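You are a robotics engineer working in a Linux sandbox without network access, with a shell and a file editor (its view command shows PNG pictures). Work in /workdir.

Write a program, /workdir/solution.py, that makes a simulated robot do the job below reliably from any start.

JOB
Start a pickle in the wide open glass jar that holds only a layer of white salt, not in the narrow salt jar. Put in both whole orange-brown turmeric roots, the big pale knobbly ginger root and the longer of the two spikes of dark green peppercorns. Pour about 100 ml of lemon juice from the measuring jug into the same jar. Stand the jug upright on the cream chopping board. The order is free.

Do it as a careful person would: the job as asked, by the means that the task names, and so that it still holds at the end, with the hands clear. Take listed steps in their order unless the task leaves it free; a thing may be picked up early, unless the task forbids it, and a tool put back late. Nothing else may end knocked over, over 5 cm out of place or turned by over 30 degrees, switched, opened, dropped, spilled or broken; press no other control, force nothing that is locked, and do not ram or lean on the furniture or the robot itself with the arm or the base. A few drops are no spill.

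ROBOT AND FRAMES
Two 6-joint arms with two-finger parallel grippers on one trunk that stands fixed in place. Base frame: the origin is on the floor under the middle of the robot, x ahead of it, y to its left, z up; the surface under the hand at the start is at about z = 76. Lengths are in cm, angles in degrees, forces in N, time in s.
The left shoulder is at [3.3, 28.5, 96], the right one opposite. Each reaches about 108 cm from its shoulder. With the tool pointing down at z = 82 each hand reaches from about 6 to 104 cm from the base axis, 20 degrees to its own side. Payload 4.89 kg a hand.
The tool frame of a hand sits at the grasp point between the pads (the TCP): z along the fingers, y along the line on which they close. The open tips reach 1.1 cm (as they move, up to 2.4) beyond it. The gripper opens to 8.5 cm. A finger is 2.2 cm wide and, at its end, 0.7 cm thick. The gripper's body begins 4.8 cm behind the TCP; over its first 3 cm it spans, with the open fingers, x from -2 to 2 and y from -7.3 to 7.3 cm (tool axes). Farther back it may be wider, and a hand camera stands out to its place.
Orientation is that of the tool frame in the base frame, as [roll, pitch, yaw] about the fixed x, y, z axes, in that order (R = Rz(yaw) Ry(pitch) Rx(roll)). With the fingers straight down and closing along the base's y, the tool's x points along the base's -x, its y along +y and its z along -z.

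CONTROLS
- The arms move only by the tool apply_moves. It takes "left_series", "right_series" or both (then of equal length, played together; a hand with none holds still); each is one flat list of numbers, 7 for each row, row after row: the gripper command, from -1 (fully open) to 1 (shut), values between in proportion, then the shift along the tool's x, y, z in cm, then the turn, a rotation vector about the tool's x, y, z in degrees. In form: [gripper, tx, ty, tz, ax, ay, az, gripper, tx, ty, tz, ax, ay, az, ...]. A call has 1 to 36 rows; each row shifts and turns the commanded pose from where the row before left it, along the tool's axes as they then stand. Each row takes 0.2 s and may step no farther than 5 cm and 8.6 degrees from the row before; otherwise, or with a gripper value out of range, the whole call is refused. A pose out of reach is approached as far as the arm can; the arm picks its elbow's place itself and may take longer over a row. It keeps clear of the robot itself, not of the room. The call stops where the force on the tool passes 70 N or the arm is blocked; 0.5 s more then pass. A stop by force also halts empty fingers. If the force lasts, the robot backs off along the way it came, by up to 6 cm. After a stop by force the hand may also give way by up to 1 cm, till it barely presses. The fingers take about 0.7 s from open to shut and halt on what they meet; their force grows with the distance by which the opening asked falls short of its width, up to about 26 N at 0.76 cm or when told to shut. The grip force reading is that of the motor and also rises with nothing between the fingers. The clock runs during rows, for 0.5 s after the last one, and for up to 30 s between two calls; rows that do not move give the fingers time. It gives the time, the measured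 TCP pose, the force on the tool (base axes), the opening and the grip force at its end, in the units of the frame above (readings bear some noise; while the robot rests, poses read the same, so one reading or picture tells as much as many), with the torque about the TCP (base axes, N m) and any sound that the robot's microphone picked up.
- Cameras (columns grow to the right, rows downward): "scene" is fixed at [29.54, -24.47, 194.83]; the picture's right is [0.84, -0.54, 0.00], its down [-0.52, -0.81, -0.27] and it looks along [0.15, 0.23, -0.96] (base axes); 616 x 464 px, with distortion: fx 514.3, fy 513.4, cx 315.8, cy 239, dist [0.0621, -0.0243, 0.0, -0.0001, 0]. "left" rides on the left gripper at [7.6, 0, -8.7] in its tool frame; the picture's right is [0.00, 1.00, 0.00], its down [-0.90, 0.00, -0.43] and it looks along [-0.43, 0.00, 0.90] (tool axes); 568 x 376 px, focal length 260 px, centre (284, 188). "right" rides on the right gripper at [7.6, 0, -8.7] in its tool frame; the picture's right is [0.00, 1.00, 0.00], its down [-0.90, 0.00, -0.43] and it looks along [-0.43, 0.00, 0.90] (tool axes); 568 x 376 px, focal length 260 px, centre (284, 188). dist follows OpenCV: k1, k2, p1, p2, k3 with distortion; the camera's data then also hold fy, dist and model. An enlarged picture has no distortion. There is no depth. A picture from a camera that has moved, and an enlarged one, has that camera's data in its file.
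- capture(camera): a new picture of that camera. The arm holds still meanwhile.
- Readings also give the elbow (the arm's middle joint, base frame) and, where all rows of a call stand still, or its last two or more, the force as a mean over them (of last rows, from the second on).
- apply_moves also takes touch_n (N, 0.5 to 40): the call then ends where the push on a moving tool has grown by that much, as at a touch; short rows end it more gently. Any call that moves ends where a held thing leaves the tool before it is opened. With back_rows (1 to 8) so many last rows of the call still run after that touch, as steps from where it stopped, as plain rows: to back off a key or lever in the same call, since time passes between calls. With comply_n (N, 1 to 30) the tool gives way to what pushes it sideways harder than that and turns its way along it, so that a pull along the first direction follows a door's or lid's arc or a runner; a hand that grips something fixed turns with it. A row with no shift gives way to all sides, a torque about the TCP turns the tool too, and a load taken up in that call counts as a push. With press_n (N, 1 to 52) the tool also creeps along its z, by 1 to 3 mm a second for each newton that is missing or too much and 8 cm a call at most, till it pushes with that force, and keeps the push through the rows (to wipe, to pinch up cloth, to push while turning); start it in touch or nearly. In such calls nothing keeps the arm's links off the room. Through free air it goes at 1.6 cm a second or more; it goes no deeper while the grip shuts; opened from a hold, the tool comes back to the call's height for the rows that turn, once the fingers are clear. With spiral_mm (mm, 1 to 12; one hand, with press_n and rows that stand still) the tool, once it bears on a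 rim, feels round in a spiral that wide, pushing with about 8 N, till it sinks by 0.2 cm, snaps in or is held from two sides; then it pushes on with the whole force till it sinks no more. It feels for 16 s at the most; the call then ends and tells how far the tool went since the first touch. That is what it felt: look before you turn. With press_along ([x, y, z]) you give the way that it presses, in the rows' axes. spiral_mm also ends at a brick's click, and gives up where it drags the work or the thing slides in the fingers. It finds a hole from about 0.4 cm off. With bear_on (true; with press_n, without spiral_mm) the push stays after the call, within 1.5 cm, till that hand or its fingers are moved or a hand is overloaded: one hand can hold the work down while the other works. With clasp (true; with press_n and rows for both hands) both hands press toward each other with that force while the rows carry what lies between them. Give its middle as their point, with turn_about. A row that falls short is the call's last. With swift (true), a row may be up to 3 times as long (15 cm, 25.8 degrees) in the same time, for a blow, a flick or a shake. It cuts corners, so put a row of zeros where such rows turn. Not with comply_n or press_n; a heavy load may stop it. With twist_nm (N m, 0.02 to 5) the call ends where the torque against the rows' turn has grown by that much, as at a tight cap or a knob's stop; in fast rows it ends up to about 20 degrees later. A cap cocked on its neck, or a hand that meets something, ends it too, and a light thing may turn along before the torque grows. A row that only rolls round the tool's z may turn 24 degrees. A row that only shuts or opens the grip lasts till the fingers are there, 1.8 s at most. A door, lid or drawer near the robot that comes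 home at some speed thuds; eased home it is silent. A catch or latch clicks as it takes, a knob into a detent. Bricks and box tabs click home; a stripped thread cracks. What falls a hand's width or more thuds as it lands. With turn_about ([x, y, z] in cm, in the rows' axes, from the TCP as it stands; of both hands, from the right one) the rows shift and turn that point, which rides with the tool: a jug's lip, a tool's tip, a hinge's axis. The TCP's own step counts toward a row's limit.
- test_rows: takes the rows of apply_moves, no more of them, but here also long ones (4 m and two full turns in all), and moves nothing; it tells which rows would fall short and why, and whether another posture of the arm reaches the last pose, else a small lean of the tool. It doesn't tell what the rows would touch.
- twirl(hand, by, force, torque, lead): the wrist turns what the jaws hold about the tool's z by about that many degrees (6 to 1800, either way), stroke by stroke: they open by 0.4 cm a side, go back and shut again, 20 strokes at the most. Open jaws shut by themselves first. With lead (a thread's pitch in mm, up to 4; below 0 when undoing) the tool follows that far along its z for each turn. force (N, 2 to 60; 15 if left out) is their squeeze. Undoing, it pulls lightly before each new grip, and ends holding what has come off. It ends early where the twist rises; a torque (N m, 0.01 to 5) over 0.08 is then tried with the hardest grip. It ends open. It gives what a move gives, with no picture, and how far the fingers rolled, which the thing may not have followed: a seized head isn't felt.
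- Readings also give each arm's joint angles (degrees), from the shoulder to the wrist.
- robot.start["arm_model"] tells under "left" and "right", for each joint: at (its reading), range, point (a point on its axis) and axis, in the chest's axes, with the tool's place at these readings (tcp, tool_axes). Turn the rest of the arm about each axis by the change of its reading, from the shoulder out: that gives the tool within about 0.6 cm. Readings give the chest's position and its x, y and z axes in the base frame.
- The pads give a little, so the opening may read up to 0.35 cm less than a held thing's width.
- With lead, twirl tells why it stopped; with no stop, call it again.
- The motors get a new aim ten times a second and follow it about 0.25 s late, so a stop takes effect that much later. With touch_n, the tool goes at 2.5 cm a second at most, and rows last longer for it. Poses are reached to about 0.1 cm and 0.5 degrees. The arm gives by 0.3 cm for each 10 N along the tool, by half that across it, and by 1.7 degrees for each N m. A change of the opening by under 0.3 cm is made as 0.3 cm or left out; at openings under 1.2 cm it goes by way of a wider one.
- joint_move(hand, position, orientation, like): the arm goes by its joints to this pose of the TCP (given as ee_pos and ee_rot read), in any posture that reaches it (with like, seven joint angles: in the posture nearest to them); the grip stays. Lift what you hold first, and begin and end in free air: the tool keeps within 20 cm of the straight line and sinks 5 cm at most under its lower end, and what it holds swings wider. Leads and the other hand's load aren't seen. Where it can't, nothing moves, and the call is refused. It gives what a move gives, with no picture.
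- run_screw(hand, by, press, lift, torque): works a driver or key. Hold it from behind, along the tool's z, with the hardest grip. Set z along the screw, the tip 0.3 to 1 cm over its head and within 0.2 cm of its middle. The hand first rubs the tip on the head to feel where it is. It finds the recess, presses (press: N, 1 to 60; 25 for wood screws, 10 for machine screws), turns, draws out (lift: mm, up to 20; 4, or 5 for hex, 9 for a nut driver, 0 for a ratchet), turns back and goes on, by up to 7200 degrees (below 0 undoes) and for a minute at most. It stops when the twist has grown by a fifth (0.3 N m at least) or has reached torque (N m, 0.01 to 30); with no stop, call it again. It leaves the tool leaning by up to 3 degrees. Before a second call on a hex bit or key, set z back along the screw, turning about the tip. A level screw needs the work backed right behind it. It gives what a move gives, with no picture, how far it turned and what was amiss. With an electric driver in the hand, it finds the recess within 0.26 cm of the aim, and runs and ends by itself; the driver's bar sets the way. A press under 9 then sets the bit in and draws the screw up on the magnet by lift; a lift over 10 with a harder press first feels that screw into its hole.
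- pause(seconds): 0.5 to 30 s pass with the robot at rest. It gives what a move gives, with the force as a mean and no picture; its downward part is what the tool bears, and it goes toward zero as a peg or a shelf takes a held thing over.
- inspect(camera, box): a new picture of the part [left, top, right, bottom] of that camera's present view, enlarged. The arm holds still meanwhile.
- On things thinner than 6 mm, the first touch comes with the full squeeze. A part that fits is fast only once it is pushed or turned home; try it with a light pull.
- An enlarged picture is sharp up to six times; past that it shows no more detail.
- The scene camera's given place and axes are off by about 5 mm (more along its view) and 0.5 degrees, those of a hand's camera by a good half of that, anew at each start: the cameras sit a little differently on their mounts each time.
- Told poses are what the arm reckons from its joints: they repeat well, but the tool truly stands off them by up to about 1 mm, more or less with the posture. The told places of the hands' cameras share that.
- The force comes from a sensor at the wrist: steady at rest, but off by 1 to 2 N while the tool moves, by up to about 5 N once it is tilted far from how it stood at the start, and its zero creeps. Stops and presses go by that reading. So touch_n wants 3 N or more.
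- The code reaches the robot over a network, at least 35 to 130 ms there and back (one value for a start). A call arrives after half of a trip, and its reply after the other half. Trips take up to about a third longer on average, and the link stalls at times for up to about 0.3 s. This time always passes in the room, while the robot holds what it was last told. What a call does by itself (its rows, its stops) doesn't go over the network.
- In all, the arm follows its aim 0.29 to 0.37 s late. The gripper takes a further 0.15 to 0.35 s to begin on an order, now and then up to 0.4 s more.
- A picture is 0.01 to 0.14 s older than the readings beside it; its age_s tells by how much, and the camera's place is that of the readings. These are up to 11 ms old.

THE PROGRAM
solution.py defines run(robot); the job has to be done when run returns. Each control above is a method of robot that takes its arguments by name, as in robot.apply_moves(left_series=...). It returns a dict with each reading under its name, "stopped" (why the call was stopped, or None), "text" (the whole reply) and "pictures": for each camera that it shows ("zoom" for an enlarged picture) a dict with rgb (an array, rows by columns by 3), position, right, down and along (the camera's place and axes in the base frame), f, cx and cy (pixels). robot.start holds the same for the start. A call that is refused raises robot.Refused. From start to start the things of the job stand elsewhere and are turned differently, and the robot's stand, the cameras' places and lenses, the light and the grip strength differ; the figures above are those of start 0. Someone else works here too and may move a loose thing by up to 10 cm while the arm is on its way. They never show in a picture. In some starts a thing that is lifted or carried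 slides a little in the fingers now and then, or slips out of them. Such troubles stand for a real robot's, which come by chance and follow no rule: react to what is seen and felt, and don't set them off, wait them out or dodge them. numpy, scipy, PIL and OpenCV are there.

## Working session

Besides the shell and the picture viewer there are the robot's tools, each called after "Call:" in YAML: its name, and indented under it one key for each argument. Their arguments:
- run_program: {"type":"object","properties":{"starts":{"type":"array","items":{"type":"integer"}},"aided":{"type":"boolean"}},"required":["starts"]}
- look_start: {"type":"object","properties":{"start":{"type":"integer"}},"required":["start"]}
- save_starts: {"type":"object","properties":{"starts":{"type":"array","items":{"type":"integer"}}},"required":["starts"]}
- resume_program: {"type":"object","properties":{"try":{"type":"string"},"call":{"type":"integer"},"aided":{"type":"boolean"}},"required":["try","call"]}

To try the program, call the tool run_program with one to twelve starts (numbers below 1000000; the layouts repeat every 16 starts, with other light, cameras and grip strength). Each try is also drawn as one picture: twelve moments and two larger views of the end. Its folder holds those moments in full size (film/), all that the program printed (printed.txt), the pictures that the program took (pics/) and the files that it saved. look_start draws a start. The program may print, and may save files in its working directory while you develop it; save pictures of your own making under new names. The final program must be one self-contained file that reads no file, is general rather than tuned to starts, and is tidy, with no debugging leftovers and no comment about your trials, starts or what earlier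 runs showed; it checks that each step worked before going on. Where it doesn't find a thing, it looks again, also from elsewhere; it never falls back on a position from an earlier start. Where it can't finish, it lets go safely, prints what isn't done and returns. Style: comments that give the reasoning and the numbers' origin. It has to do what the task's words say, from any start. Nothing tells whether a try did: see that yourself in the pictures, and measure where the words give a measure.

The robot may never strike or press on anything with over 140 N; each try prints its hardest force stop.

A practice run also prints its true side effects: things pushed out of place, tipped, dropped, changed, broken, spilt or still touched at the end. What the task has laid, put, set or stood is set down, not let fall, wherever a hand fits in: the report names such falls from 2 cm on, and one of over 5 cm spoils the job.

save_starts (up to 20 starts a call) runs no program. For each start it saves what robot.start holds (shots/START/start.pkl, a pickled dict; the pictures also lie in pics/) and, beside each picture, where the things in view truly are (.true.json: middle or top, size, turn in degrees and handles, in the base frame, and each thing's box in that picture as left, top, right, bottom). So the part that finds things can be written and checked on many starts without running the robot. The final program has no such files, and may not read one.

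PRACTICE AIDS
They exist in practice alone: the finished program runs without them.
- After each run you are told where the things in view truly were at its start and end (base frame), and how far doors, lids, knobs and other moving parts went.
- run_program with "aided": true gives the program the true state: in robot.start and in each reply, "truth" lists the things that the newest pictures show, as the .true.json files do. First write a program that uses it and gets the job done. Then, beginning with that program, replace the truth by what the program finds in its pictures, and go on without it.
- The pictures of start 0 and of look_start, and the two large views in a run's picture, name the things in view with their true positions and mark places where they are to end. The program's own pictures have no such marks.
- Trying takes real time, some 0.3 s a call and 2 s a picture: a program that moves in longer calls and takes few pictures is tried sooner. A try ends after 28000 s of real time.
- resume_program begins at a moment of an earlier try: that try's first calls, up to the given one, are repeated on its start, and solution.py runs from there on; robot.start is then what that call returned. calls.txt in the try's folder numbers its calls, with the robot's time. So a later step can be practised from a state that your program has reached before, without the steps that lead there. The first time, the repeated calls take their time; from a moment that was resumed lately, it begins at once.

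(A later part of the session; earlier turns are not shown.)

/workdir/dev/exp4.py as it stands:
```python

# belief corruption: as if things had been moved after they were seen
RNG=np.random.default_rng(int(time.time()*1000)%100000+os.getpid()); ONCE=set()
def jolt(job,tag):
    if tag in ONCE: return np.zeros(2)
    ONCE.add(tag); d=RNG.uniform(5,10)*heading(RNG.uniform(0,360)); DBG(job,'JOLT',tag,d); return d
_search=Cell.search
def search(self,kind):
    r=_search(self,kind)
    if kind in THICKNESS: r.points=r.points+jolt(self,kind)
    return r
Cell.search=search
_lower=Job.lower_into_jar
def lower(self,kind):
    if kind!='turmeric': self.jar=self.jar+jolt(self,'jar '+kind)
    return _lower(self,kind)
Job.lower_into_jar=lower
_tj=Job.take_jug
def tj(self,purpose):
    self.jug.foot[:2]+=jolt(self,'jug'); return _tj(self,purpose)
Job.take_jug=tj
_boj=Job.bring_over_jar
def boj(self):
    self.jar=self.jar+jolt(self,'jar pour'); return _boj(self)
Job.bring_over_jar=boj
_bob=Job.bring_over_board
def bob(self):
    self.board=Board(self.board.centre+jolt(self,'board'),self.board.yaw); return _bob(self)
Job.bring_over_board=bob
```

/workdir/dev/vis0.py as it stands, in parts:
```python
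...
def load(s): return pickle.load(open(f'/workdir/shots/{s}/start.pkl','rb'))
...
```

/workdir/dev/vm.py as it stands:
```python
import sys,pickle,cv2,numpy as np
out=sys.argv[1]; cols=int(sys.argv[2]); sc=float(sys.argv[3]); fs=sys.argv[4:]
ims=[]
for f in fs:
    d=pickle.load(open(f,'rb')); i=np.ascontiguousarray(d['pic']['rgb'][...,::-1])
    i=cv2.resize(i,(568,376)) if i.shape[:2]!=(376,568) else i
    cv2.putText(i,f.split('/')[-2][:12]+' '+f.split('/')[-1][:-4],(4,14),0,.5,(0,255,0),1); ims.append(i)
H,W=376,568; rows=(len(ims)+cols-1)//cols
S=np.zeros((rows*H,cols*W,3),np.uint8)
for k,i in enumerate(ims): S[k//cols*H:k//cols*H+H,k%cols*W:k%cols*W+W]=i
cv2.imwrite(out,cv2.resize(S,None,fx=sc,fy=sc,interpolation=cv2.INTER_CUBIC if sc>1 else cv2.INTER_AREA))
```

Call:
run_program:
  starts: [40,41,43,45,46,47,48,49]
  aided: true

```text
start 40: the program ran to its end; ended at 433 s after 240 calls; force stops 0; side effects: none; picture: runs/019_start40/film.png
truly, at the start (base frame, cm): turmeric root middle [48.1, -18.8, 76.8], turned 114.0 degrees; wide jar middle [56.8, 22.6, 83.6], turned -74.0 degrees; turmeric root middle [58.3, -20.3, 76.8], turned -99.0 degrees; ginger root middle [84.3, -17.5, 77.4], turned -55.0 degrees; green pepper spike middle [88.5, 12.4, 77.4], turned -138.0 degrees; measuring jug middle [57.9, -0.4, 81.8], turned 75.0 degrees; chopping board top [93.8, 12.1, 76.8], turned 133.0 degrees
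truly, at the end (base frame, cm): wide jar middle [56.8, 22.6, 83.6], turned -74.0 degrees; ginger root middle [56.0, 21.3, 79.4], turned -36.0 degrees; measuring jug middle [90.9, 12.0, 82.6], turned 149.0 degrees; chopping board top [93.8, 12.1, 76.8], turned 133.0 degrees
truly, parts that move: lighter button slides from 0 (shut) to 4 (open) mm: -0 at the start, -0 to -0 on the way, -0 at the end
Trouble: the jug is not where it was.
Trouble: no hand can take the jug where it has to go.
  ** MOVED 419.6 measuring jug 1.6 [91.4 12.1 82.7] [[87.31, 15.62, 85.87], [35.96, -62.14, 118.05]]
Done; 102 ml of juice were poured. 1707 s real 26 s cpu

start 41: the program ran to its end; ended at 653 s after 349 calls; force stops 0; side effects: none; picture: runs/019_start41/film.png
truly, at the start (base frame, cm): turmeric root middle [53.5, 0.7, 76.8], turned -53.0 degrees; wide jar middle [55.4, 19.4, 83.6], turned 4.0 degrees; turmeric root middle [38.5, -23.8, 76.8], turned -173.0 degrees; ginger root middle [58.0, -17.0, 77.4], turned -37.0 degrees; green pepper spike middle [89.6, -10.2, 77.4], turned -115.0 degrees; measuring jug middle [41.3, 10.2, 81.8], turned -101.0 degrees; chopping board top [84.8, -7.8, 76.8], turned 88.0 degrees; orange lid middle [73.0, -39.0, 88.9], turned 90.0 degrees; small pickle jar middle [73.0, -39.0, 82.9], turned 90.0 degrees
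truly, at the end (base frame, cm): turmeric root middle [52.4, 20.2, 77.6], turned -117.0 degrees; wide jar middle [55.4, 19.4, 83.6], turned 4.0 degrees; turmeric root middle [58.7, 18.5, 77.6], turned -131.0 degrees; ginger root middle [55.1, 19.8, 78.6], turned 50.0 degrees; green pepper spike middle [56.8, 20.0, 77.9], turned 113.0 degrees; measuring jug middle [83.7, -7.3, 82.6], turned 101.0 degrees; chopping board top [84.8, -7.8, 76.8], turned 88.0 degrees
truly, parts that move: lighter button slides from 0 (shut) to 4 (open) mm: -0 at the start, -0 to -0 on the way, -0 at the end
Trouble: the jar is not in sight.
  ** MOVED 245.7 green pepper spike 13.4 [56.4 -5.  76.6] [[35.92, 62.11, 118.24], [55.42, 19.51, 92.23]]
Trouble: the spike does not show in the jar.
Trouble: the ginger did not come up with the hand.
Trouble: the ginger turned in the fingers.
Trouble: the jug is not where it was.
Done; 90 ml of juice were poured. 965 s real 42 s cpu

start 43: the program ran to its end; ended at 556 s after 299 calls; force stops 0; side effects: none; picture: runs/019_start43/film.png
truly, at the start (base frame, cm): turmeric root middle [42.6, 19.4, 76.8], turned 169.0 degrees; wide jar middle [65.5, 26.5, 83.6], turned -104.0 degrees; turmeric root middle [44.5, -11.0, 76.8], turned 47.0 degrees; ginger root middle [49.7, -27.8, 77.4], turned 171.0 degrees; green pepper spike middle [78.4, -7.2, 77.4], turned 138.0 degrees; measuring jug middle [41.1, 7.9, 81.8], turned -161.0 degrees; chopping board top [79.8, -7.8, 76.8], turned 88.0 degrees; orange lid middle [68.0, -39.0, 88.9], turned 90.0 degrees; small pickle jar middle [68.0, -39.0, 82.9], turned 90.0 degrees
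truly, at the end (base frame, cm): turmeric root middle [65.3, 29.8, 78.0], turned 118.0 degrees; wide jar middle [65.5, 26.5, 83.6], turned -104.0 degrees; turmeric root middle [61.7, 27.7, 77.8], turned -5.0 degrees; ginger root middle [65.4, 25.9, 78.5], turned 161.0 degrees; green pepper spike middle [68.3, 27.7, 79.4], turned 143.0 degrees; measuring jug middle [78.9, -6.4, 82.6], turned 104.0 degrees; chopping board top [79.8, -7.8, 76.8], turned 88.0 degrees
truly, parts that move: lighter button slides from 0 (shut) to 4 (open) mm: -0 at the start, -0 to -0 on the way, -0 at the end
  ** MOVED 76.8 turmeric root 14.1 [53.4 28.4 76.8] [[36.02, 61.9, 118.04], [66.38, 26.69, 90.84]]
Trouble: the turmeric does not show in the jar.
Trouble: the jug is not where it was.
Trouble: the fingers are not flat on the jug's handle and wall.
Done; 93 ml of juice were poured. 1810 s real 34 s cpu

start 45: the program ran to its end; ended at 474 s after 241 calls; force stops 0; side effects: none; picture: runs/019_start45/film.png
truly, at the start (base frame, cm): turmeric root middle [46.9, -12.5, 76.8], turned 93.0 degrees; wide jar middle [60.1, 17.0, 83.6], turned 90.0 degrees; turmeric root middle [32.5, -42.9, 76.8], turned 166.0 degrees; ginger root middle [62.2, -28.8, 77.4], turned 87.0 degrees; green pepper spike middle [79.8, -15.0, 77.4], turned 164.0 degrees; measuring jug middle [52.5, 0.2, 81.8], turned 108.0 degrees; chopping board top [79.8, -17.8, 76.8], turned 88.0 degrees; orange lid middle [68.0, -49.0, 88.9], turned 90.0 degrees; small pickle jar middle [68.0, -49.0, 82.9], turned 90.0 degrees
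truly, at the end (base frame, cm): turmeric root middle [56.6, 19.1, 77.3], turned -57.0 degrees; wide jar middle [60.1, 17.0, 83.6], turned 90.0 degrees; ginger root middle [60.0, 17.1, 79.0], turned -150.0 degrees; green pepper spike middle [59.8, 19.1, 78.2], turned 170.0 degrees; measuring jug middle [77.0, -16.7, 82.6], turned 135.0 degrees; chopping board top [79.8, -17.8, 76.8], turned 88.0 degrees; orange lid middle [68.0, -49.0, 88.9], turned 90.0 degrees
truly, parts that move: lighter button slides from 0 (shut) to 4 (open) mm: -0 at the start, -0 to -0 on the way, -0 at the end
Trouble: the jug is not where it was.
Done; 96 ml of juice were poured. 1916 s real 30 s cpu

start 46: the program ran to its end; ended at 459 s after 250 calls; force stops 0; side effects: none; picture: runs/019_start46/film.png
truly, at the start (base frame, cm): turmeric root middle [41.6, -27.4, 76.8], turned 111.0 degrees; wide jar middle [60.0, 21.6, 83.6], turned 86.0 degrees; turmeric root middle [36.8, -15.3, 76.8], turned -156.0 degrees; ginger root middle [61.1, 4.1, 77.4], turned -55.0 degrees; green pepper spike middle [85.8, -12.3, 77.4], turned 68.0 degrees; measuring jug middle [39.7, 5.4, 81.8], turned 22.0 degrees; chopping board top [84.8, -12.8, 76.8], turned 88.0 degrees; orange lid middle [73.0, -44.0, 88.9], turned 90.0 degrees
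truly, at the end (base frame, cm): turmeric root middle [61.4, 25.2, 77.6], turned 92.0 degrees; wide jar middle [60.0, 21.6, 83.6], turned 86.0 degrees; turmeric root middle [61.4, 19.6, 77.8], turned 97.0 degrees; ginger root middle [60.5, 22.8, 79.6], turned 140.0 degrees; measuring jug middle [76.7, -9.2, 82.6], turned 101.0 degrees; chopping board top [84.8, -12.8, 76.8], turned 88.0 degrees
truly, parts that move: lighter button slides from 0 (shut) to 4 (open) mm: -0 at the start, -0 to -0 on the way, -0 at the end
Trouble: there is no free way for the left arm.
Trouble: the ginger turned in the fingers.
Trouble: the jug is not where it was.
Done; 110 ml of juice were poured. 1115 s real 30 s cpu

start 47: the program ran to its end; ended at 1653 s after 1385 calls; force stops 0; side effects: none; picture: runs/019_start47/film.png
truly, at the start (base frame, cm): turmeric root middle [31.6, -10.9, 76.8], turned 129.0 degrees; wide jar middle [67.8, 13.1, 83.6], turned -15.0 degrees; turmeric root middle [44.2, -23.8, 76.8], turned -101.0 degrees; ginger root middle [76.8, -36.6, 77.4], turned -4.0 degrees; green pepper spike middle [80.3, -15.4, 77.4], turned 84.0 degrees; measuring jug middle [43.7, 4.2, 81.8], turned 20.0 degrees; chopping board top [84.8, -17.8, 76.8], turned 88.0 degrees
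truly, at the end (base frame, cm): turmeric root middle [68.3, 16.0, 77.6], turned 143.0 degrees; wide jar middle [67.7, 13.1, 83.6], turned -16.0 degrees; ginger root middle [76.8, -36.6, 77.4], turned -3.0 degrees; green pepper spike middle [66.5, 14.0, 78.3], turned -103.0 degrees; measuring jug middle [43.7, 4.2, 81.8], turned 20.0 degrees; chopping board top [84.8, -17.8, 76.8], turned 88.0 degrees
truly, parts that move: lighter button slides from 0 (shut) to 4 (open) mm: -0 at the start, -0 to -0 on the way, -0 at the end
Trouble: the jar is not in sight.
Trouble: the jar is nowhere in sight.
Trouble: the jar is nowhere in sight.
Trouble: the jar is nowhere in sight.
Trouble: the jar is nowhere in sight.
Trouble: the jar is nowhere in sight.
Not done: the ginger root into the jar; 100 ml of juice into the jar; the jug onto the board. 1510 s real 90 s cpu

start 48: the program ran to its end; ended at 515 s after 254 calls; force stops 0; side effects: none; picture: runs/019_start48/film.png
truly, at the start (base frame, cm): turmeric root middle [25.2, -8.9, 76.8], turned 32.0 degrees; wide jar middle [61.4, 14.3, 83.6], turned 83.0 degrees; turmeric root middle [59.3, -24.4, 76.8], turned -99.0 degrees; ginger root middle [50.5, -33.6, 77.4], turned 96.0 degrees; green pepper spike middle [76.7, -8.7, 77.4], turned -60.0 degrees; measuring jug middle [39.8, -5.8, 81.8], turned -101.0 degrees; chopping board top [79.8, -12.7, 76.8], turned 88.0 degrees; orange lid middle [68.0, -44.0, 88.9], turned 90.0 degrees; small pickle jar middle [68.0, -44.0, 82.9], turned 90.0 degrees
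truly, at the end (base frame, cm): wide jar middle [61.4, 14.3, 83.6], turned 83.0 degrees; turmeric root middle [61.1, 11.4, 78.0], turned 118.0 degrees; ginger root middle [62.0, 15.8, 80.9], turned 16.0 degrees; green pepper spike middle [61.4, 13.1, 78.3], turned 5.0 degrees; measuring jug middle [84.3, -11.2, 82.7], turned 131.0 degrees; chopping board top [79.9, -12.7, 76.8], turned 88.0 degrees
truly, parts that move: lighter button slides from 0 (shut) to 4 (open) mm: -0 at the start, -0 to -0 on the way, -0 at the end
Trouble: the spike did not come up with the hand.
Trouble: the ginger turned in the fingers.
Trouble: the jug is not where it was.
Done; 91 ml of juice were poured. 812 s real 33 s cpu

start 49: the program ran to its end; ended at 422 s after 226 calls; force stops 0; side effects: none; picture: runs/019_start49/film.png
truly, at the start (base frame, cm): turmeric root middle [52.6, -17.7, 76.8], turned 98.0 degrees; wide jar middle [71.6, 7.2, 83.6], turned 53.0 degrees; turmeric root middle [68.4, -43.5, 76.8], turned -102.0 degrees; ginger root middle [62.2, -20.5, 77.4], turned -76.0 degrees; green pepper spike middle [93.6, -24.3, 77.4], turned -156.0 degrees; measuring jug middle [46.2, -3.1, 81.8], turned 163.0 degrees; chopping board top [89.8, -22.8, 76.8], turned 88.0 degrees
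truly, at the end (base frame, cm): turmeric root middle [70.0, 10.9, 77.9], turned 154.0 degrees; wide jar middle [71.6, 7.2, 83.6], turned 53.0 degrees; ginger root middle [70.9, 8.0, 79.1], turned -146.0 degrees; measuring jug middle [86.7, -22.2, 82.6], turned 133.0 degrees; chopping board top [89.8, -22.8, 76.8], turned 88.0 degrees
truly, parts that move: lighter button slides from 0 (shut) to 4 (open) mm: -0 at the start, -0 to -0 on the way, -0 at the end
Trouble: the jug is not where it was.
Done; 109 ml of juice were poured. 1096 s real 23 s cpu
```

```bash
cd /workdir; grep -B8 -A4 "MOVED" runs/019_start41/log.txt runs/019_start43/log.txt | cut -c14-220; echo; grep -n -A14 "JOLT jar ginger" runs/019_start47/log.txt | cut -c1-330;  grep -n -B3 -A3 "no free way" runs/019_start46/log.txt | cut -c1-200; grep -n -B6 -A3 "no hand can" runs/019_start40/log.txt | cut -c1-200;  grep -n -B6 -A1 "not flat" runs/019_start43/log.txt | cut -c1-200
```

```text
t41/log.txt-Trouble: the jar is not in sight.
t41/log.txt-[198]   sight off jar [60.8  25.91] [55.48 19.28] v 23
t41/log.txt-[204] survey [55.42 19.32] [41.53 11.2  76.  ] 304.72 Board(centre=array([87.25, -8.5 ]), yaw=-2) {'jar': [array([22.2, -5.8]), array([ 90.42, -36.08]), array([55.49, 16.38])], 'jug': [array([41.
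t41/log.txt-[219] pick spike right [ 87.78 -10.94  79.3    0.     0.    30.  ] 1.09
t41/log.txt-[228] gripped 1.12
t41/log.txt-[231] lifted 1.12
t41/log.txt-[237] lower -1.43 60 [ 0.   -0.2   0.83] -180
t41/log.txt-[244] low 1.04 0.0
t41/log.txt:  ** MOVED 245.7 green pepper spike 13.4 [56.4 -5.  76.6] [[35.92, 62.11, 118.24], [55.42, 19.51, 92.23]]
t41/log.txt-   245.7 ['heard: thud']
t41/log.txt-[253] new area 0.25
t41/log.txt-Trouble: the spike does not show in the jar.
t41/log.txt-[270] survey [55.43 19.31] [41.53 11.2  76.  ] 305.61 Board(centre=array([87.25, -8.5 ]), yaw=-2) {'jar': [array([22.21, -5.82]), array([ 90.42, -36.08]), array([55.55, 16.36])], 'jug': [array([4

t43/log.txt-[42] survey [65.78 26.39] [42.25  8.3  76.  ] 287.14 Board(centre=array([82., -9.]), yaw=-1) {'jar': [array([ 85.46, -37.5 ]), array([83.67,  8.95])], 'jug': [], 'turmeric': [array([ 44.78, -12.1
t43/log.txt-[45] JOLT turmeric [-2.22 -9.5 ]
t43/log.txt-[50]   sight off turmeric [ 42.13 -20.36] [ 44.26 -10.77] v 9
t43/log.txt-[54] pick turmeric right [ 45.38 -12.62  78.5   -0.     0.   120.  ] 1.35
t43/log.txt-[63] gripped 1.39
t43/log.txt-[66] lifted 1.39
t43/log.txt-[70] lower -1.16 30 [-0.8 -0.2 -0.5] -180
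t43/log.txt-[75] low 1.29 0.0
t43/log.txt:  ** MOVED 76.8 turmeric root 14.1 [53.4 28.4 76.8] [[36.02, 61.9, 118.04], [66.38, 26.69, 90.84]]
t43/log.txt-   76.8 ['heard: thud']
t43/log.txt-[83] new area 0.0
t43/log.txt-Trouble: the turmeric does not show in the jar.
t43/log.txt-[100] survey [65.54 26.53] [42.24  8.33 76.  ] 287.42 Board(centre=array([82., -9.]), yaw=-1) {'jar': [array([65.16, 26.95]), array([ 85.45, -37.48]), array([83.65,  8.95])], 'jug': [array([41.78

37:[211] JOLT jar ginger [-6.81  5.21]
38-[217]   no sight jar [60.87 18.33] v 31 [('find_jar', 33, array([66.73, 15.06,  5.08])), ('find_jar', 27, array([67.87, 13.05,  5.05])), ('find_jar', 34, array([66.76, 15.02,  5.11])), ('find_jar', 26, array([66.76, 15.08,  5.07])), ('find_jar', 23, array([67.9 , 13.02,  5.11])), ('find_jar', 24, array([66.76, 15.08,  5.07]))
39-Trouble: the jar is not in sight.
40-[242]   no sight jar [60.87 18.33] v 34 [('find_jar', 28, array([68.01, 13.09,  5.1 ])), ('find_jar', 30, array([67.97, 13.17,  5.03])), ('find_jar', 26, array([68.06, 13.  ,  5.18])), ('find_jar', 29, array([67.98, 13.13,  5.08])), ('find_jar', 26, array([67.95, 13.15,  5.04])), ('find_jar', 25, array([68.  , 13.06,  5.13]))
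41-[248]   no sight jar [ 21.9  -12.77] v 36 [('find_jar', 10, array([18.53, -3.61,  5.1 ])), ('find_jar', 13, array([18.67, -3.68,  4.95])), ('find_jar', 10, array([18.35, -3.57,  5.25])), ('find_jar', 13, array([18.41, -3.92,  5.09])), ('find_jar', 13, array([18.59, -3.96,  4.94]))]
42-[255]   no sight jar [88.27  1.3 ] v 38 [('find_jar', 23, array([84.51,  3.13,  5.08])), ('find_jar', 15, array([87.9 , -6.9 ,  4.96]))]
43-[265]   no sight jar [ 21.9  -12.77] v 41 [('find_jar', 11, array([14.11, -4.6 ,  5.09])), ('find_jar', 10, array([14.39, -4.54,  4.94])), ('find_jar', 7, array([14.04, -4.57,  5.24])), ('find_jar', 13, array([14.13, -4.74,  5.08])), ('find_jar', 17, array([14.77, -4.85,  4.5 ])), ('find_jar', 12, array([13.97, -4.89,  5.24])
44-[271]   no sight jar [88.27  1.3 ] v 43 [('find_jar', 25, array([81.59,  1.11,  5.11])), ('find_jar', 23, array([81.66,  1.06,  5.07]))]
45-[279]   no sight jar [26.06  2.11] v 46 [('find_jar', 16, array([17.52,  7.22,  5.08])), ('find_jar', 16, array([17.67,  7.1 ,  4.93])), ('find_jar', 16, array([17.36,  7.27,  5.23])), ('find_jar', 17, array([17.73,  6.98,  4.86])), ('find_jar', 21, array([17.68,  7.  ,  4.91])), ('find_jar', 16, array([17.36,  6.81,  5.24]))
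46-[287]   no sight jar [87.76 -0.18] v 49 [('find_jar', 11, array([78.24,  1.02,  5.04])), ('find_jar', 13, array([78.27,  0.92,  4.96])), ('find_jar', 10, array([78.21,  1.06,  5.09]))]
47-[293]   no sight jar [87.82 -0.12] v 52 [('find_jar', 9, array([78.15,  1.11,  5.09])), ('find_jar', 13, array([78.32,  0.93,  4.96])), ('find_jar', 10, array([78.21,  1.16,  5.12])), ('find_jar', 14, array([79.85,  6.98,  5.06]))]
48-[300]   no sight jar [ 89.58 -43.99] v 55 [('find_jar', 16, array([ 77.78, -47.4 ,   5.23])), ('find_jar', 16, array([ 78.12, -47.16,   5.04])), ('find_jar', 18, array([ 78.12, -47.34,   5.22]))]
49-[308]   no sight jar [87.85 -0.29] v 58 [('find_jar', 9, array([78.26,  1.05,  5.08])), ('find_jar', 14, array([78.32,  0.86,  4.93])), ('find_jar', 9, array([78.2 ,  1.07,  5.1 ])), ('find_jar', 13, array([79.85,  6.87,  5.01])), ('find_jar', 11, array([79.88,  6.87,  5.03]))]
50-Trouble: the jar is nowhere in sight.
51-[326]   no sight jar [60.87 18.33] v 63 [('find_jar', 26, array([68.01, 13.07,  5.1 ])), ('find_jar', 29, array([67.95, 13.17,  5.01])), ('find_jar', 26, array([68.05, 13.04,  5.14])), ('find_jar', 31, array([67.99, 13.11,  5.08])), ('find_jar', 32, array([67.97, 13.15,  5.04])), ('find_jar', 30, array([68.01, 13.1 ,  5.09]))
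33-[222] gripped 3.08
34-[225] lifted 3.04
35-[225] JOLT jar ginger [-2.05 -4.64]
36:Trouble: there is no free way for the left arm.
37-[243]   sight off jar [57.81 17.07] [59.98 21.69] v 29
38-[249] survey [59.96 21.67] [38.6   5.09 76.  ] 282.2 Board(centre=array([ 87. , -12.5]), yaw=-1) {'jar': [array([21.33, -7.88]), array([ 90.73, -40.3 ]), array([88.59,  5.01])], 'jug': [array([39.0
39-[259] pick ginger left [ 64.89   1.22  78.43  -0.     0.   130.  ] 3.09
61-[358]   jug [57.29 -1.26 76.  ] -108.08 226.46
62-[360]   jug [57.28 -1.26 76.  ] -107.9 227.68
63-[360] jug 227.07 99.73
64-[362]   jug [57.27 -1.25 76.  ] -107.77 228.13
65-[364]   jug [57.27 -1.25 76.  ] -107.73 228.22
66-[364] jug 228.18 98.63
67:Trouble: no hand can take the jug where it has to go.
68-[380] survey [56.81 22.55] [57.27 -1.25 76.  ] 226.76 Board(centre=array([95. , 14.5]), yaw=44) {'jar': [array([83.7 , 27.95])], 'jug': [array([57.27, -0.12])], 'turmeric': [], 'spike': [array([95.
69-[382]   jug [57.25 -1.24 76.  ] -108.0 225.94
70-[385]   jug [57.26 -1.24 76.  ] -107.94 227.26
61-[327] approach left 90.0 (array([-0.02,  0.03,  0.  ]), 2.363145614570783, 292.13895017814747)
62-[334] clamp 4.01 (array([-0.05, -4.77,  3.59]), array([-0.18,  1.47,  2.58]), 0)
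63-[337] clamp 4.01 (array([-0.17, -4.72,  3.63]), array([-0.18,  1.46,  2.62]), 0)
64-[337] JOLT jar pour [ 5.01 -3.44]
65-[350]   sight off jar [70.5  23.09] [65.43 26.57] v 47
66-[358] clamp 3.88 (array([-0.23, -4.67,  4.33]), array([-0.91,  1.48,  3.27]), 1)
67:Trouble: the fingers are not flat on the jug's handle and wall.
68-  !! play 374.0 set_jug_down stopped in row 12 (left hand): the force on the tool changed by as much as was asked; the commanded pose now l [-0.03 -0.17  2.73  0.23  0.26 -0.44] [-0.6, -0.1, -2.8] 
```

```bash
cd /workdir; R=runs/019_start47; python3 dev/vm.py /tmp/a.png 3 1 $R/v002* $R/v030* $R/v031* $R/v033* $R/v034* $R/v032*; python3 - <<'E'
import pickle,glob
for n in (2,3,4,5,6,30,31,33,34):
    d=pickle.load(open(glob.glob(f'/workdir/runs/019_start47/v{n:03d}*')[0],'rb')); print(n,d['pose'].round(1),round(d['pic']['f']))
E
grep -n "JOLT jar spike" -A8 $R/log.txt | cut -c1-200
```

```text
2 [ 21.9 -12.8 104.2   0.    0.  -59.7] 489
3 [ 21.9 -12.8 104.2  -0.   -0.  -60.2] 260
4 [ 66.7  15.8 104.2   3.6   3.7 -60.2] 488
5 [ 6.760e+01  1.320e+01  1.042e+02 -2.000e-01  1.000e-01 -6.010e+01] 490
6 [ 6.760e+01  1.320e+01  1.042e+02 -2.000e-01  1.000e-01 -6.010e+01] 488
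30 [ 60.9  18.3 104.2  -0.3   0.2 -89.7] 488
31 [ 6.090e+01  1.830e+01  1.042e+02 -3.000e-01  1.000e-01 -8.970e+01] 260
33 [ 6.090e+01  1.850e+01  1.043e+02  0.000e+00  1.000e-01 -3.000e-01] 491
34 [ 6.090e+01  1.850e+01  1.043e+02  0.000e+00  1.000e-01 -3.000e-01] 260
26:[160] JOLT jar spike [ 6.09 -4.31]
27-[166]   sight off jar [73.84  8.82] [67.66 13.18] v 23
28-[168] lower -1.46 60 [ 0.   -0.2   0.83] -105
29-[175] low 1.15 0.0
30-[184] new area 6.71
31-[188] JOLT ginger [7.82 1.5 ]
32-[193]   no sight ginger [ 84.41 -34.46] v 27 []
33-[196]   sight off ginger [ 84.41 -34.46] [ 76.61 -36.  ] v 28
34-[199] pick ginger right [  81.21  -35.36   78.43   -0.     -0.   -170.  ] 2.98
```

View /tmp/a.png

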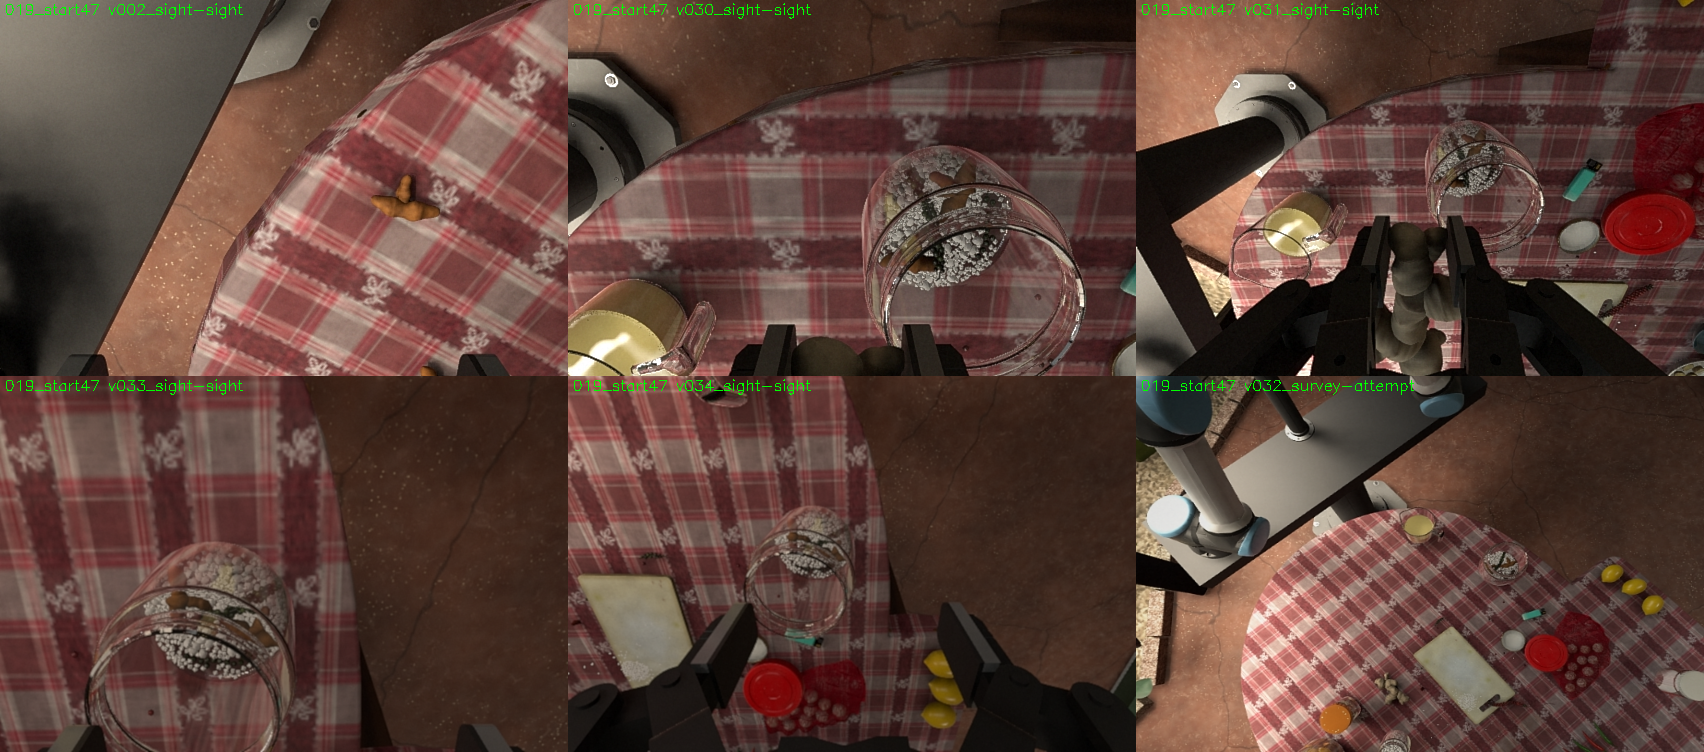

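```bash
cd /workdir && wc -l dev/p*.py dev/shim.py dev/exp4.py && cat dev/p1_head.py dev/p2_kin.py
```

```text
   32 dev/p1_head.py
  226 dev/p2_kin.py
  217 dev/p3_vis.py
  178 dev/p4_glass.py
  263 dev/p5_plan.py
  101 dev/p6_arms.py
  553 dev/p7_job.py
   24 dev/plantest.py
   29 dev/pourdata.py
   26 dev/pourtest.py
   64 dev/shim.py
   29 dev/exp4.py
 1742 total
"""Start a pickle: roots and pepper spike into the wide jar, 100 ml of juice after them,
then the jug onto the chopping board.

Lengths are in cm, angles in degrees. One arm works while the other is parked. The scene
camera tells roughly where things are; the working hand's camera measures each of them
again just before it is touched, since it may have been moved in the meantime.
"""
from dataclasses import dataclass
from itertools import product

import cv2
import numpy as np
from scipy.optimize import least_squares
from scipy.spatial.transform import Rotation

# ------------------------------------------------------------------ sizes of the things
# Measured on side views of the things. Heights count from a thing's own foot.

TABLE = 76.0
BOARD_TOP = TABLE + 0.8
BOARD_SIZE = (27.4, 14.7)
JAR_RADIUS, JAR_MOUTH, JAR_RIM = 6.05, 5.05, TABLE + 15.2   # outside, inside the neck, top
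JUG_FLOOR, JUG_RIM, JUG_RADIUS = 0.3, 11.5, 4.8
JUG_LIP, JUG_HANDLE = 5.6, 8.2      # from the axis to the spout's tip and the handle's back
THICKNESS = {"turmeric": 1.7, "spike": 1.2, "ginger": 2.9}

WANTED_ML = 100.0


class Trouble(Exception):
    """A step did not work; the text says what was seen or felt."""


# ------------------------------------------------------------------------------- poses
# A pose is [x, y, z, lean x, lean y, yaw]. The yaw is the heading of the tool's -x (away
# from its camera) with the fingers down; the lean then swings the fingers toward that
# level direction. Such poses interpolate linearly, and a held jug stays upright at lean 0.

UP = np.array([0.0, 0.0, 1.0])
FINGERS_DOWN = np.diag([-1.0, 1.0, -1.0])


def heading(angle):
    return np.stack([np.cos(np.radians(angle)), np.sin(np.radians(angle))], -1)


def bearing(vector):
    return np.degrees(np.arctan2(vector[1], vector[0]))


def wrap(angle):
    return (angle + 180.0) % 360.0 - 180.0


def apart(a, b):
    return np.linalg.norm(np.asarray(a)[..., :2] - np.asarray(b)[..., :2], axis=-1)


def make_pose(xy, z, yaw, lean=(0.0, 0.0)):
    return np.array([xy[0], xy[1], z, lean[0], lean[1], yaw], float)


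def raised(pose, by):
    return pose + [0, 0, by, 0, 0, 0]


def alike(a, b, cm, degrees):
    turned = max(apart(a[3:], b[3:]), abs(wrap(a[5] - b[5])))
    return np.linalg.norm(a[:3] - b[:3]) < cm and turned < degrees


def at_height(xy, z):
    return np.concatenate([xy, np.broadcast_to(z, np.shape(xy)[:-1])[..., None]], -1)


def axes_of(poses):
    """The tool's axes, as columns, for one pose or many."""
    zero = np.zeros_like(poses[..., 5])
    lean = Rotation.from_rotvec(np.stack([poses[..., 4], -poses[..., 3], zero], -1), degrees=True)
    yaw = Rotation.from_rotvec(np.stack([zero, zero, poses[..., 5]], -1), degrees=True)
    return (lean * yaw).as_matrix() @ FINGERS_DOWN


def pose_from(position, axes):
    z = axes[:, 2]
    lean = z[:2] / max(np.hypot(*z[:2]), 1e-9) * np.degrees(np.arccos(np.clip(-z[2], -1, 1)))
    back = Rotation.from_rotvec([-lean[1], lean[0], 0], degrees=True).apply(-axes[:, 0])
    return make_pose(position, position[2], bearing(back), lean)


def to_base(poses, points):
    """Points given in the tool's frame, in the base frame."""
    return points @ np.swapaxes(axes_of(poses), -1, -2) + poses[..., None, :3]


def to_tool(pose, points):
    return (points - pose[:3]) @ axes_of(pose)


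def along_path(waypoints, step, turn, eased=False):
    """Poses from the first waypoint to the last, at most step cm and turn degrees apart."""
    waypoints = np.array(waypoints)
    waypoints[:, 5] = np.unwrap(waypoints[:, 5], period=360)
    change = np.diff(waypoints, axis=0)
    turned = np.linalg.norm(change[:, 3:5], axis=1) + np.abs(change[:, 5])
    cost = np.maximum(np.linalg.norm(change[:, :3], axis=1) / step, turned / turn) + 1e-6
    marks = np.concatenate([[0], np.cumsum(cost)])
    ramp = np.array([0.1, 0.3, 0.5, 0.7, 0.9] if eased else [])     # a second up to speed
    cruise = np.ones(max(int(np.ceil(marks[-1] - 2 * ramp.sum())), 1))
    done = np.cumsum(np.concatenate([[0], ramp, cruise, ramp[::-1]]))
    return np.stack([np.interp(done / done[-1] * marks[-1], marks, w) for w in waypoints.T], 1)


# ---------------------------------------------------------------------- reach and room
# Link lengths and joint ranges are those of robot.start["arm_model"]. The left arm is the
# mirror image of the right one.

HANDS = ("left", "right")
SHOULDER = {"left": np.array([6.0, 42.0, 96.0]), "right": np.array([6.0, -42.0, 96.0])}
UPPER_ARM, FOREARM, WRIST_SIDE, WRIST_LINK, HAND_LENGTH = 42.5, 39.2, 13.4, 10.0, 24.2
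# The ranges less a margin, which also keeps off the stretched elbow and the straight wrist.
JOINT_LOW = np.array([-100, -70, 8, -55, 12, -170])
JOINT_HIGH = np.array([120, 100, 155, 262, 168, 170])
PARKED = {"left": make_pose((36, 62), 118, 0), "right": make_pose((36, -62), 118, 0)}
LINK_RADIUS = 6.0


def solve_arm(hand, poses):
    """Joint angles (NaN out of reach) and points along the arm, from the shoulder out."""
    mirror = np.array([1, -1 if hand == "left" else 1, 1])
    axes = axes_of(poses)
    x, z = axes[..., 0] * mirror, axes[..., 2] * mirror
    wrist = (poses[:, :3] - SHOULDER[hand]) * mirror - HAND_LENGTH * z

    def dot(a, b):
        return np.sum(a * b, -1)

    with np.errstate(invalid="ignore"):
        q1 = np.arctan2(wrist[:, 1], wrist[:, 0]) - np.arcsin(WRIST_SIDE / apart(wrist, [0, 0]))
        out = at_height(heading(np.degrees(q1)), 0.0)
        side = np.cross(UP, out)
        pitch = np.arctan2(-dot(z, out), -z[:, 2])
        link = out * np.cos(pitch)[:, None] - UP * np.sin(pitch)[:, None]
        end = wrist - WRIST_LINK * link - WRIST_SIDE * side
        q3 = np.arccos((dot(end, end) - UPPER_ARM ** 2 - FOREARM ** 2) / (2 * UPPER_ARM * FOREARM))
    q2 = (np.arctan2(dot(end, out), end[:, 2])
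          - np.arctan2(FOREARM * np.sin(q3), UPPER_ARM + FOREARM * np.cos(q3)))
    q5 = np.arccos(np.clip(dot(z, side), -1, 1))
    q6 = np.arctan2(dot(np.cross(x, link), z), -dot(link, x))
    elbow = UPPER_ARM * (out * np.sin(q2)[:, None] + UP * np.cos(q2)[:, None])
    points = [elbow * k + WRIST_SIDE * side for k in np.linspace(0, 1, 5)]
    points += [elbow + (end - elbow) * k for k in np.linspace(0, 1, 5)]
    points += [end + WRIST_SIDE * side, wrist]
    return (np.degrees(np.stack([q1, q2, q3, q2 + q3 - pitch, q5, q6], 1)),
            np.stack(points, 1) * mirror + SHOULDER[hand])


def joint_slack(joints):
    """Degrees left to the nearest limit, pose by pose; negative out of reach."""
    return np.nan_to_num(np.minimum(joints - JOINT_LOW, JOINT_HIGH - joints).min(1), nan=-90.0)


def slack(hand, *poses):
    return joint_slack(solve_arm(hand, np.array(poses))[0]).min()


def first_in_reach(hand, poses):
    """The first of some poses at which the elbow is still well bent."""
    return poses[np.argmax(np.nan_to_num(solve_arm(hand, poses)[0][:, 2]) > JOINT_LOW[2] + 12)]


def leaning_out(hand, pose):
    """The pose with the fingers leant ever farther away from the shoulder, which adds reach."""
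    outward = heading(bearing(pose[:3] - SHOULDER[hand]))
    return pose + np.arange(0, 55, 5)[:, None] * [0, 0, 0, *outward, 0]


def fingertip(gap):
    """How far the tips reach beyond the TCP: they swing forward as they close."""
    return np.interp(gap, [2.0, 3.5, 5.5, 8.5], [2.4, 2.3, 2.0, 1.1])


def hand_points(gap):
    """Points on the gripper's outline in the tool frame (measured with the other camera)."""
    half, tip = gap / 2, fingertip(gap)
    corners = np.array([[1.1, half + 0.7, tip], [1.1, half + 1.4, tip - 0.8],
                        [1.2, half + 1.4, tip - 4.0], [1.4, half + 3.1, tip - 4.9],
                        [1.2, 6.3 + 0.2 * half, tip - 9.3]])
    finger = np.concatenate([np.linspace(a, b, 4) for a, b in zip(corners, corners[1:])])
    rings = [at_height(3.9 * heading(np.arange(0, 360, 45)), z) for z in (-10, -14, -18)]
    boxes = [[x, y, z] for y in (-1.7, 1.7)
             for x, z in ((-5.6, -8.3), (-5.6, -12.3), (6.3, -9.3), (8.8, -8.2), (10, -10.6))]
    palm = [[x, y, -4.8] for x in (-2, 2) for y in (-2, 0, 2)]
    return np.concatenate([finger * [i, j, 1] for i in (-1, 1) for j in (-1, 1)]
                          + rings + [boxes, palm])


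def room(hand, poses, carried, obstacles):
    """Pose by pose, the least distance of the arm and of what it carries (points in the
    tool frame) from the obstacles (upright cylinders: x, y, radius, top) and the robot."""
    links = np.nan_to_num(solve_arm(hand, poses)[1])
    moving = to_base(poses, carried)
    points = np.concatenate([moving, links[:, 7:]], 1)
    radius = np.repeat([0.0, LINK_RADIUS], [moving.shape[1], links.shape[1] - 7])
    least = links[:, 7:, 2].min(1) - LINK_RADIUS - TABLE - 3     # low things lie about
    for x, y, size, top in obstacles:
        aside, above = apart(points, [x, y]) - size, points[..., 2] - top
        distance = np.where((aside > 0) & (above > 0), np.hypot(aside, above),
                            np.maximum(aside, above))
        least = np.minimum(least, (distance - radius).min(1))
    other = HANDS[hand == "left"]
    idle = np.concatenate([solve_arm(other, PARKED[other][None])[1][0],
                           to_base(PARKED[other], np.outer([0, -8, -16], UP))])
    to_idle = np.linalg.norm(points[:, ::3, None] - idle, axis=-1).min((1, 2)) - 2 * LINK_RADIUS
    to_own = np.linalg.norm(moving[:, ::2, None] - links[:, None, :10], axis=-1).min((1, 2))
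    to_trunk = moving[..., 0].min(1) - 12.0
    return np.min([least, to_idle, to_own - LINK_RADIUS, to_trunk], axis=0)


def find_route(hand, start, goal, carried, obstacles, upright=False, not_over=None):
    """Waypoints of a free way from start to goal, or None.

    A short way may be straight. A long one goes up till all that is carried is higher than
    the jar, wherever that now stands, and if need be higher still or round the side. The
    wrist turns whichever way its range allows.
    """
    cruise = JAR_RIM + 3 + start[2] - to_base(start, carried)[:, 2].min()
    detours = [distance * heading(bearing(goal - start) + angle)
               for distance in (8, 16, 26) for angle in (90, -90, 45, -45, 135, -135)]
    turn = wrap(goal[5] - start[5])
    heights = [TABLE] * int(apart(start, goal) < 12) + [cruise, cruise + 7, cruise + 14]

    def lifted(pose, height):
        top = raised(pose, max(height - pose[2], 0))
        return first_in_reach(hand, np.linspace(top, pose, 12) if upright else leaning_out(hand, top))

    for detour, height, spin in product([(0, 0), *detours], heights,
                                        (turn, turn - np.copysign(360, turn))):
        end = np.append(goal[:5], start[5] + spin)
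        middle = (start + end) / 2 + [*detour, 0, 0, 0, 0]
        between = (start, middle, end) if height > TABLE else (middle,)
        route = [start, *(lifted(pose, height) for pose in between), end]
        poses = along_path(route, 2.5, 8.0)
        joints = solve_arm(hand, poses)[0]
        spare = joint_slack(joints)
        if spare.min() < min(0, spare[0]) or not np.abs(np.diff(joints, axis=0)).max() < 25:
            continue
        free = room(hand, poses, carried, obstacles)
        if free[-1] < 0.3:
            return None
        if not_over is not None:
            free = np.minimum(free, apart(poses, not_over) - JUG_RADIUS)
        # 3 cm of room on the way; near the ends no more than the ends have themselves.
        near = [f - 0.3 + 0.15 * np.linalg.norm(poses[:, :3] - p[:3], axis=1)
                for f, p in ((free[0], start), (free[-1], end))]
        if np.all(free >= np.minimum(3.0, np.minimum(*near))):
            return route
    return None
```

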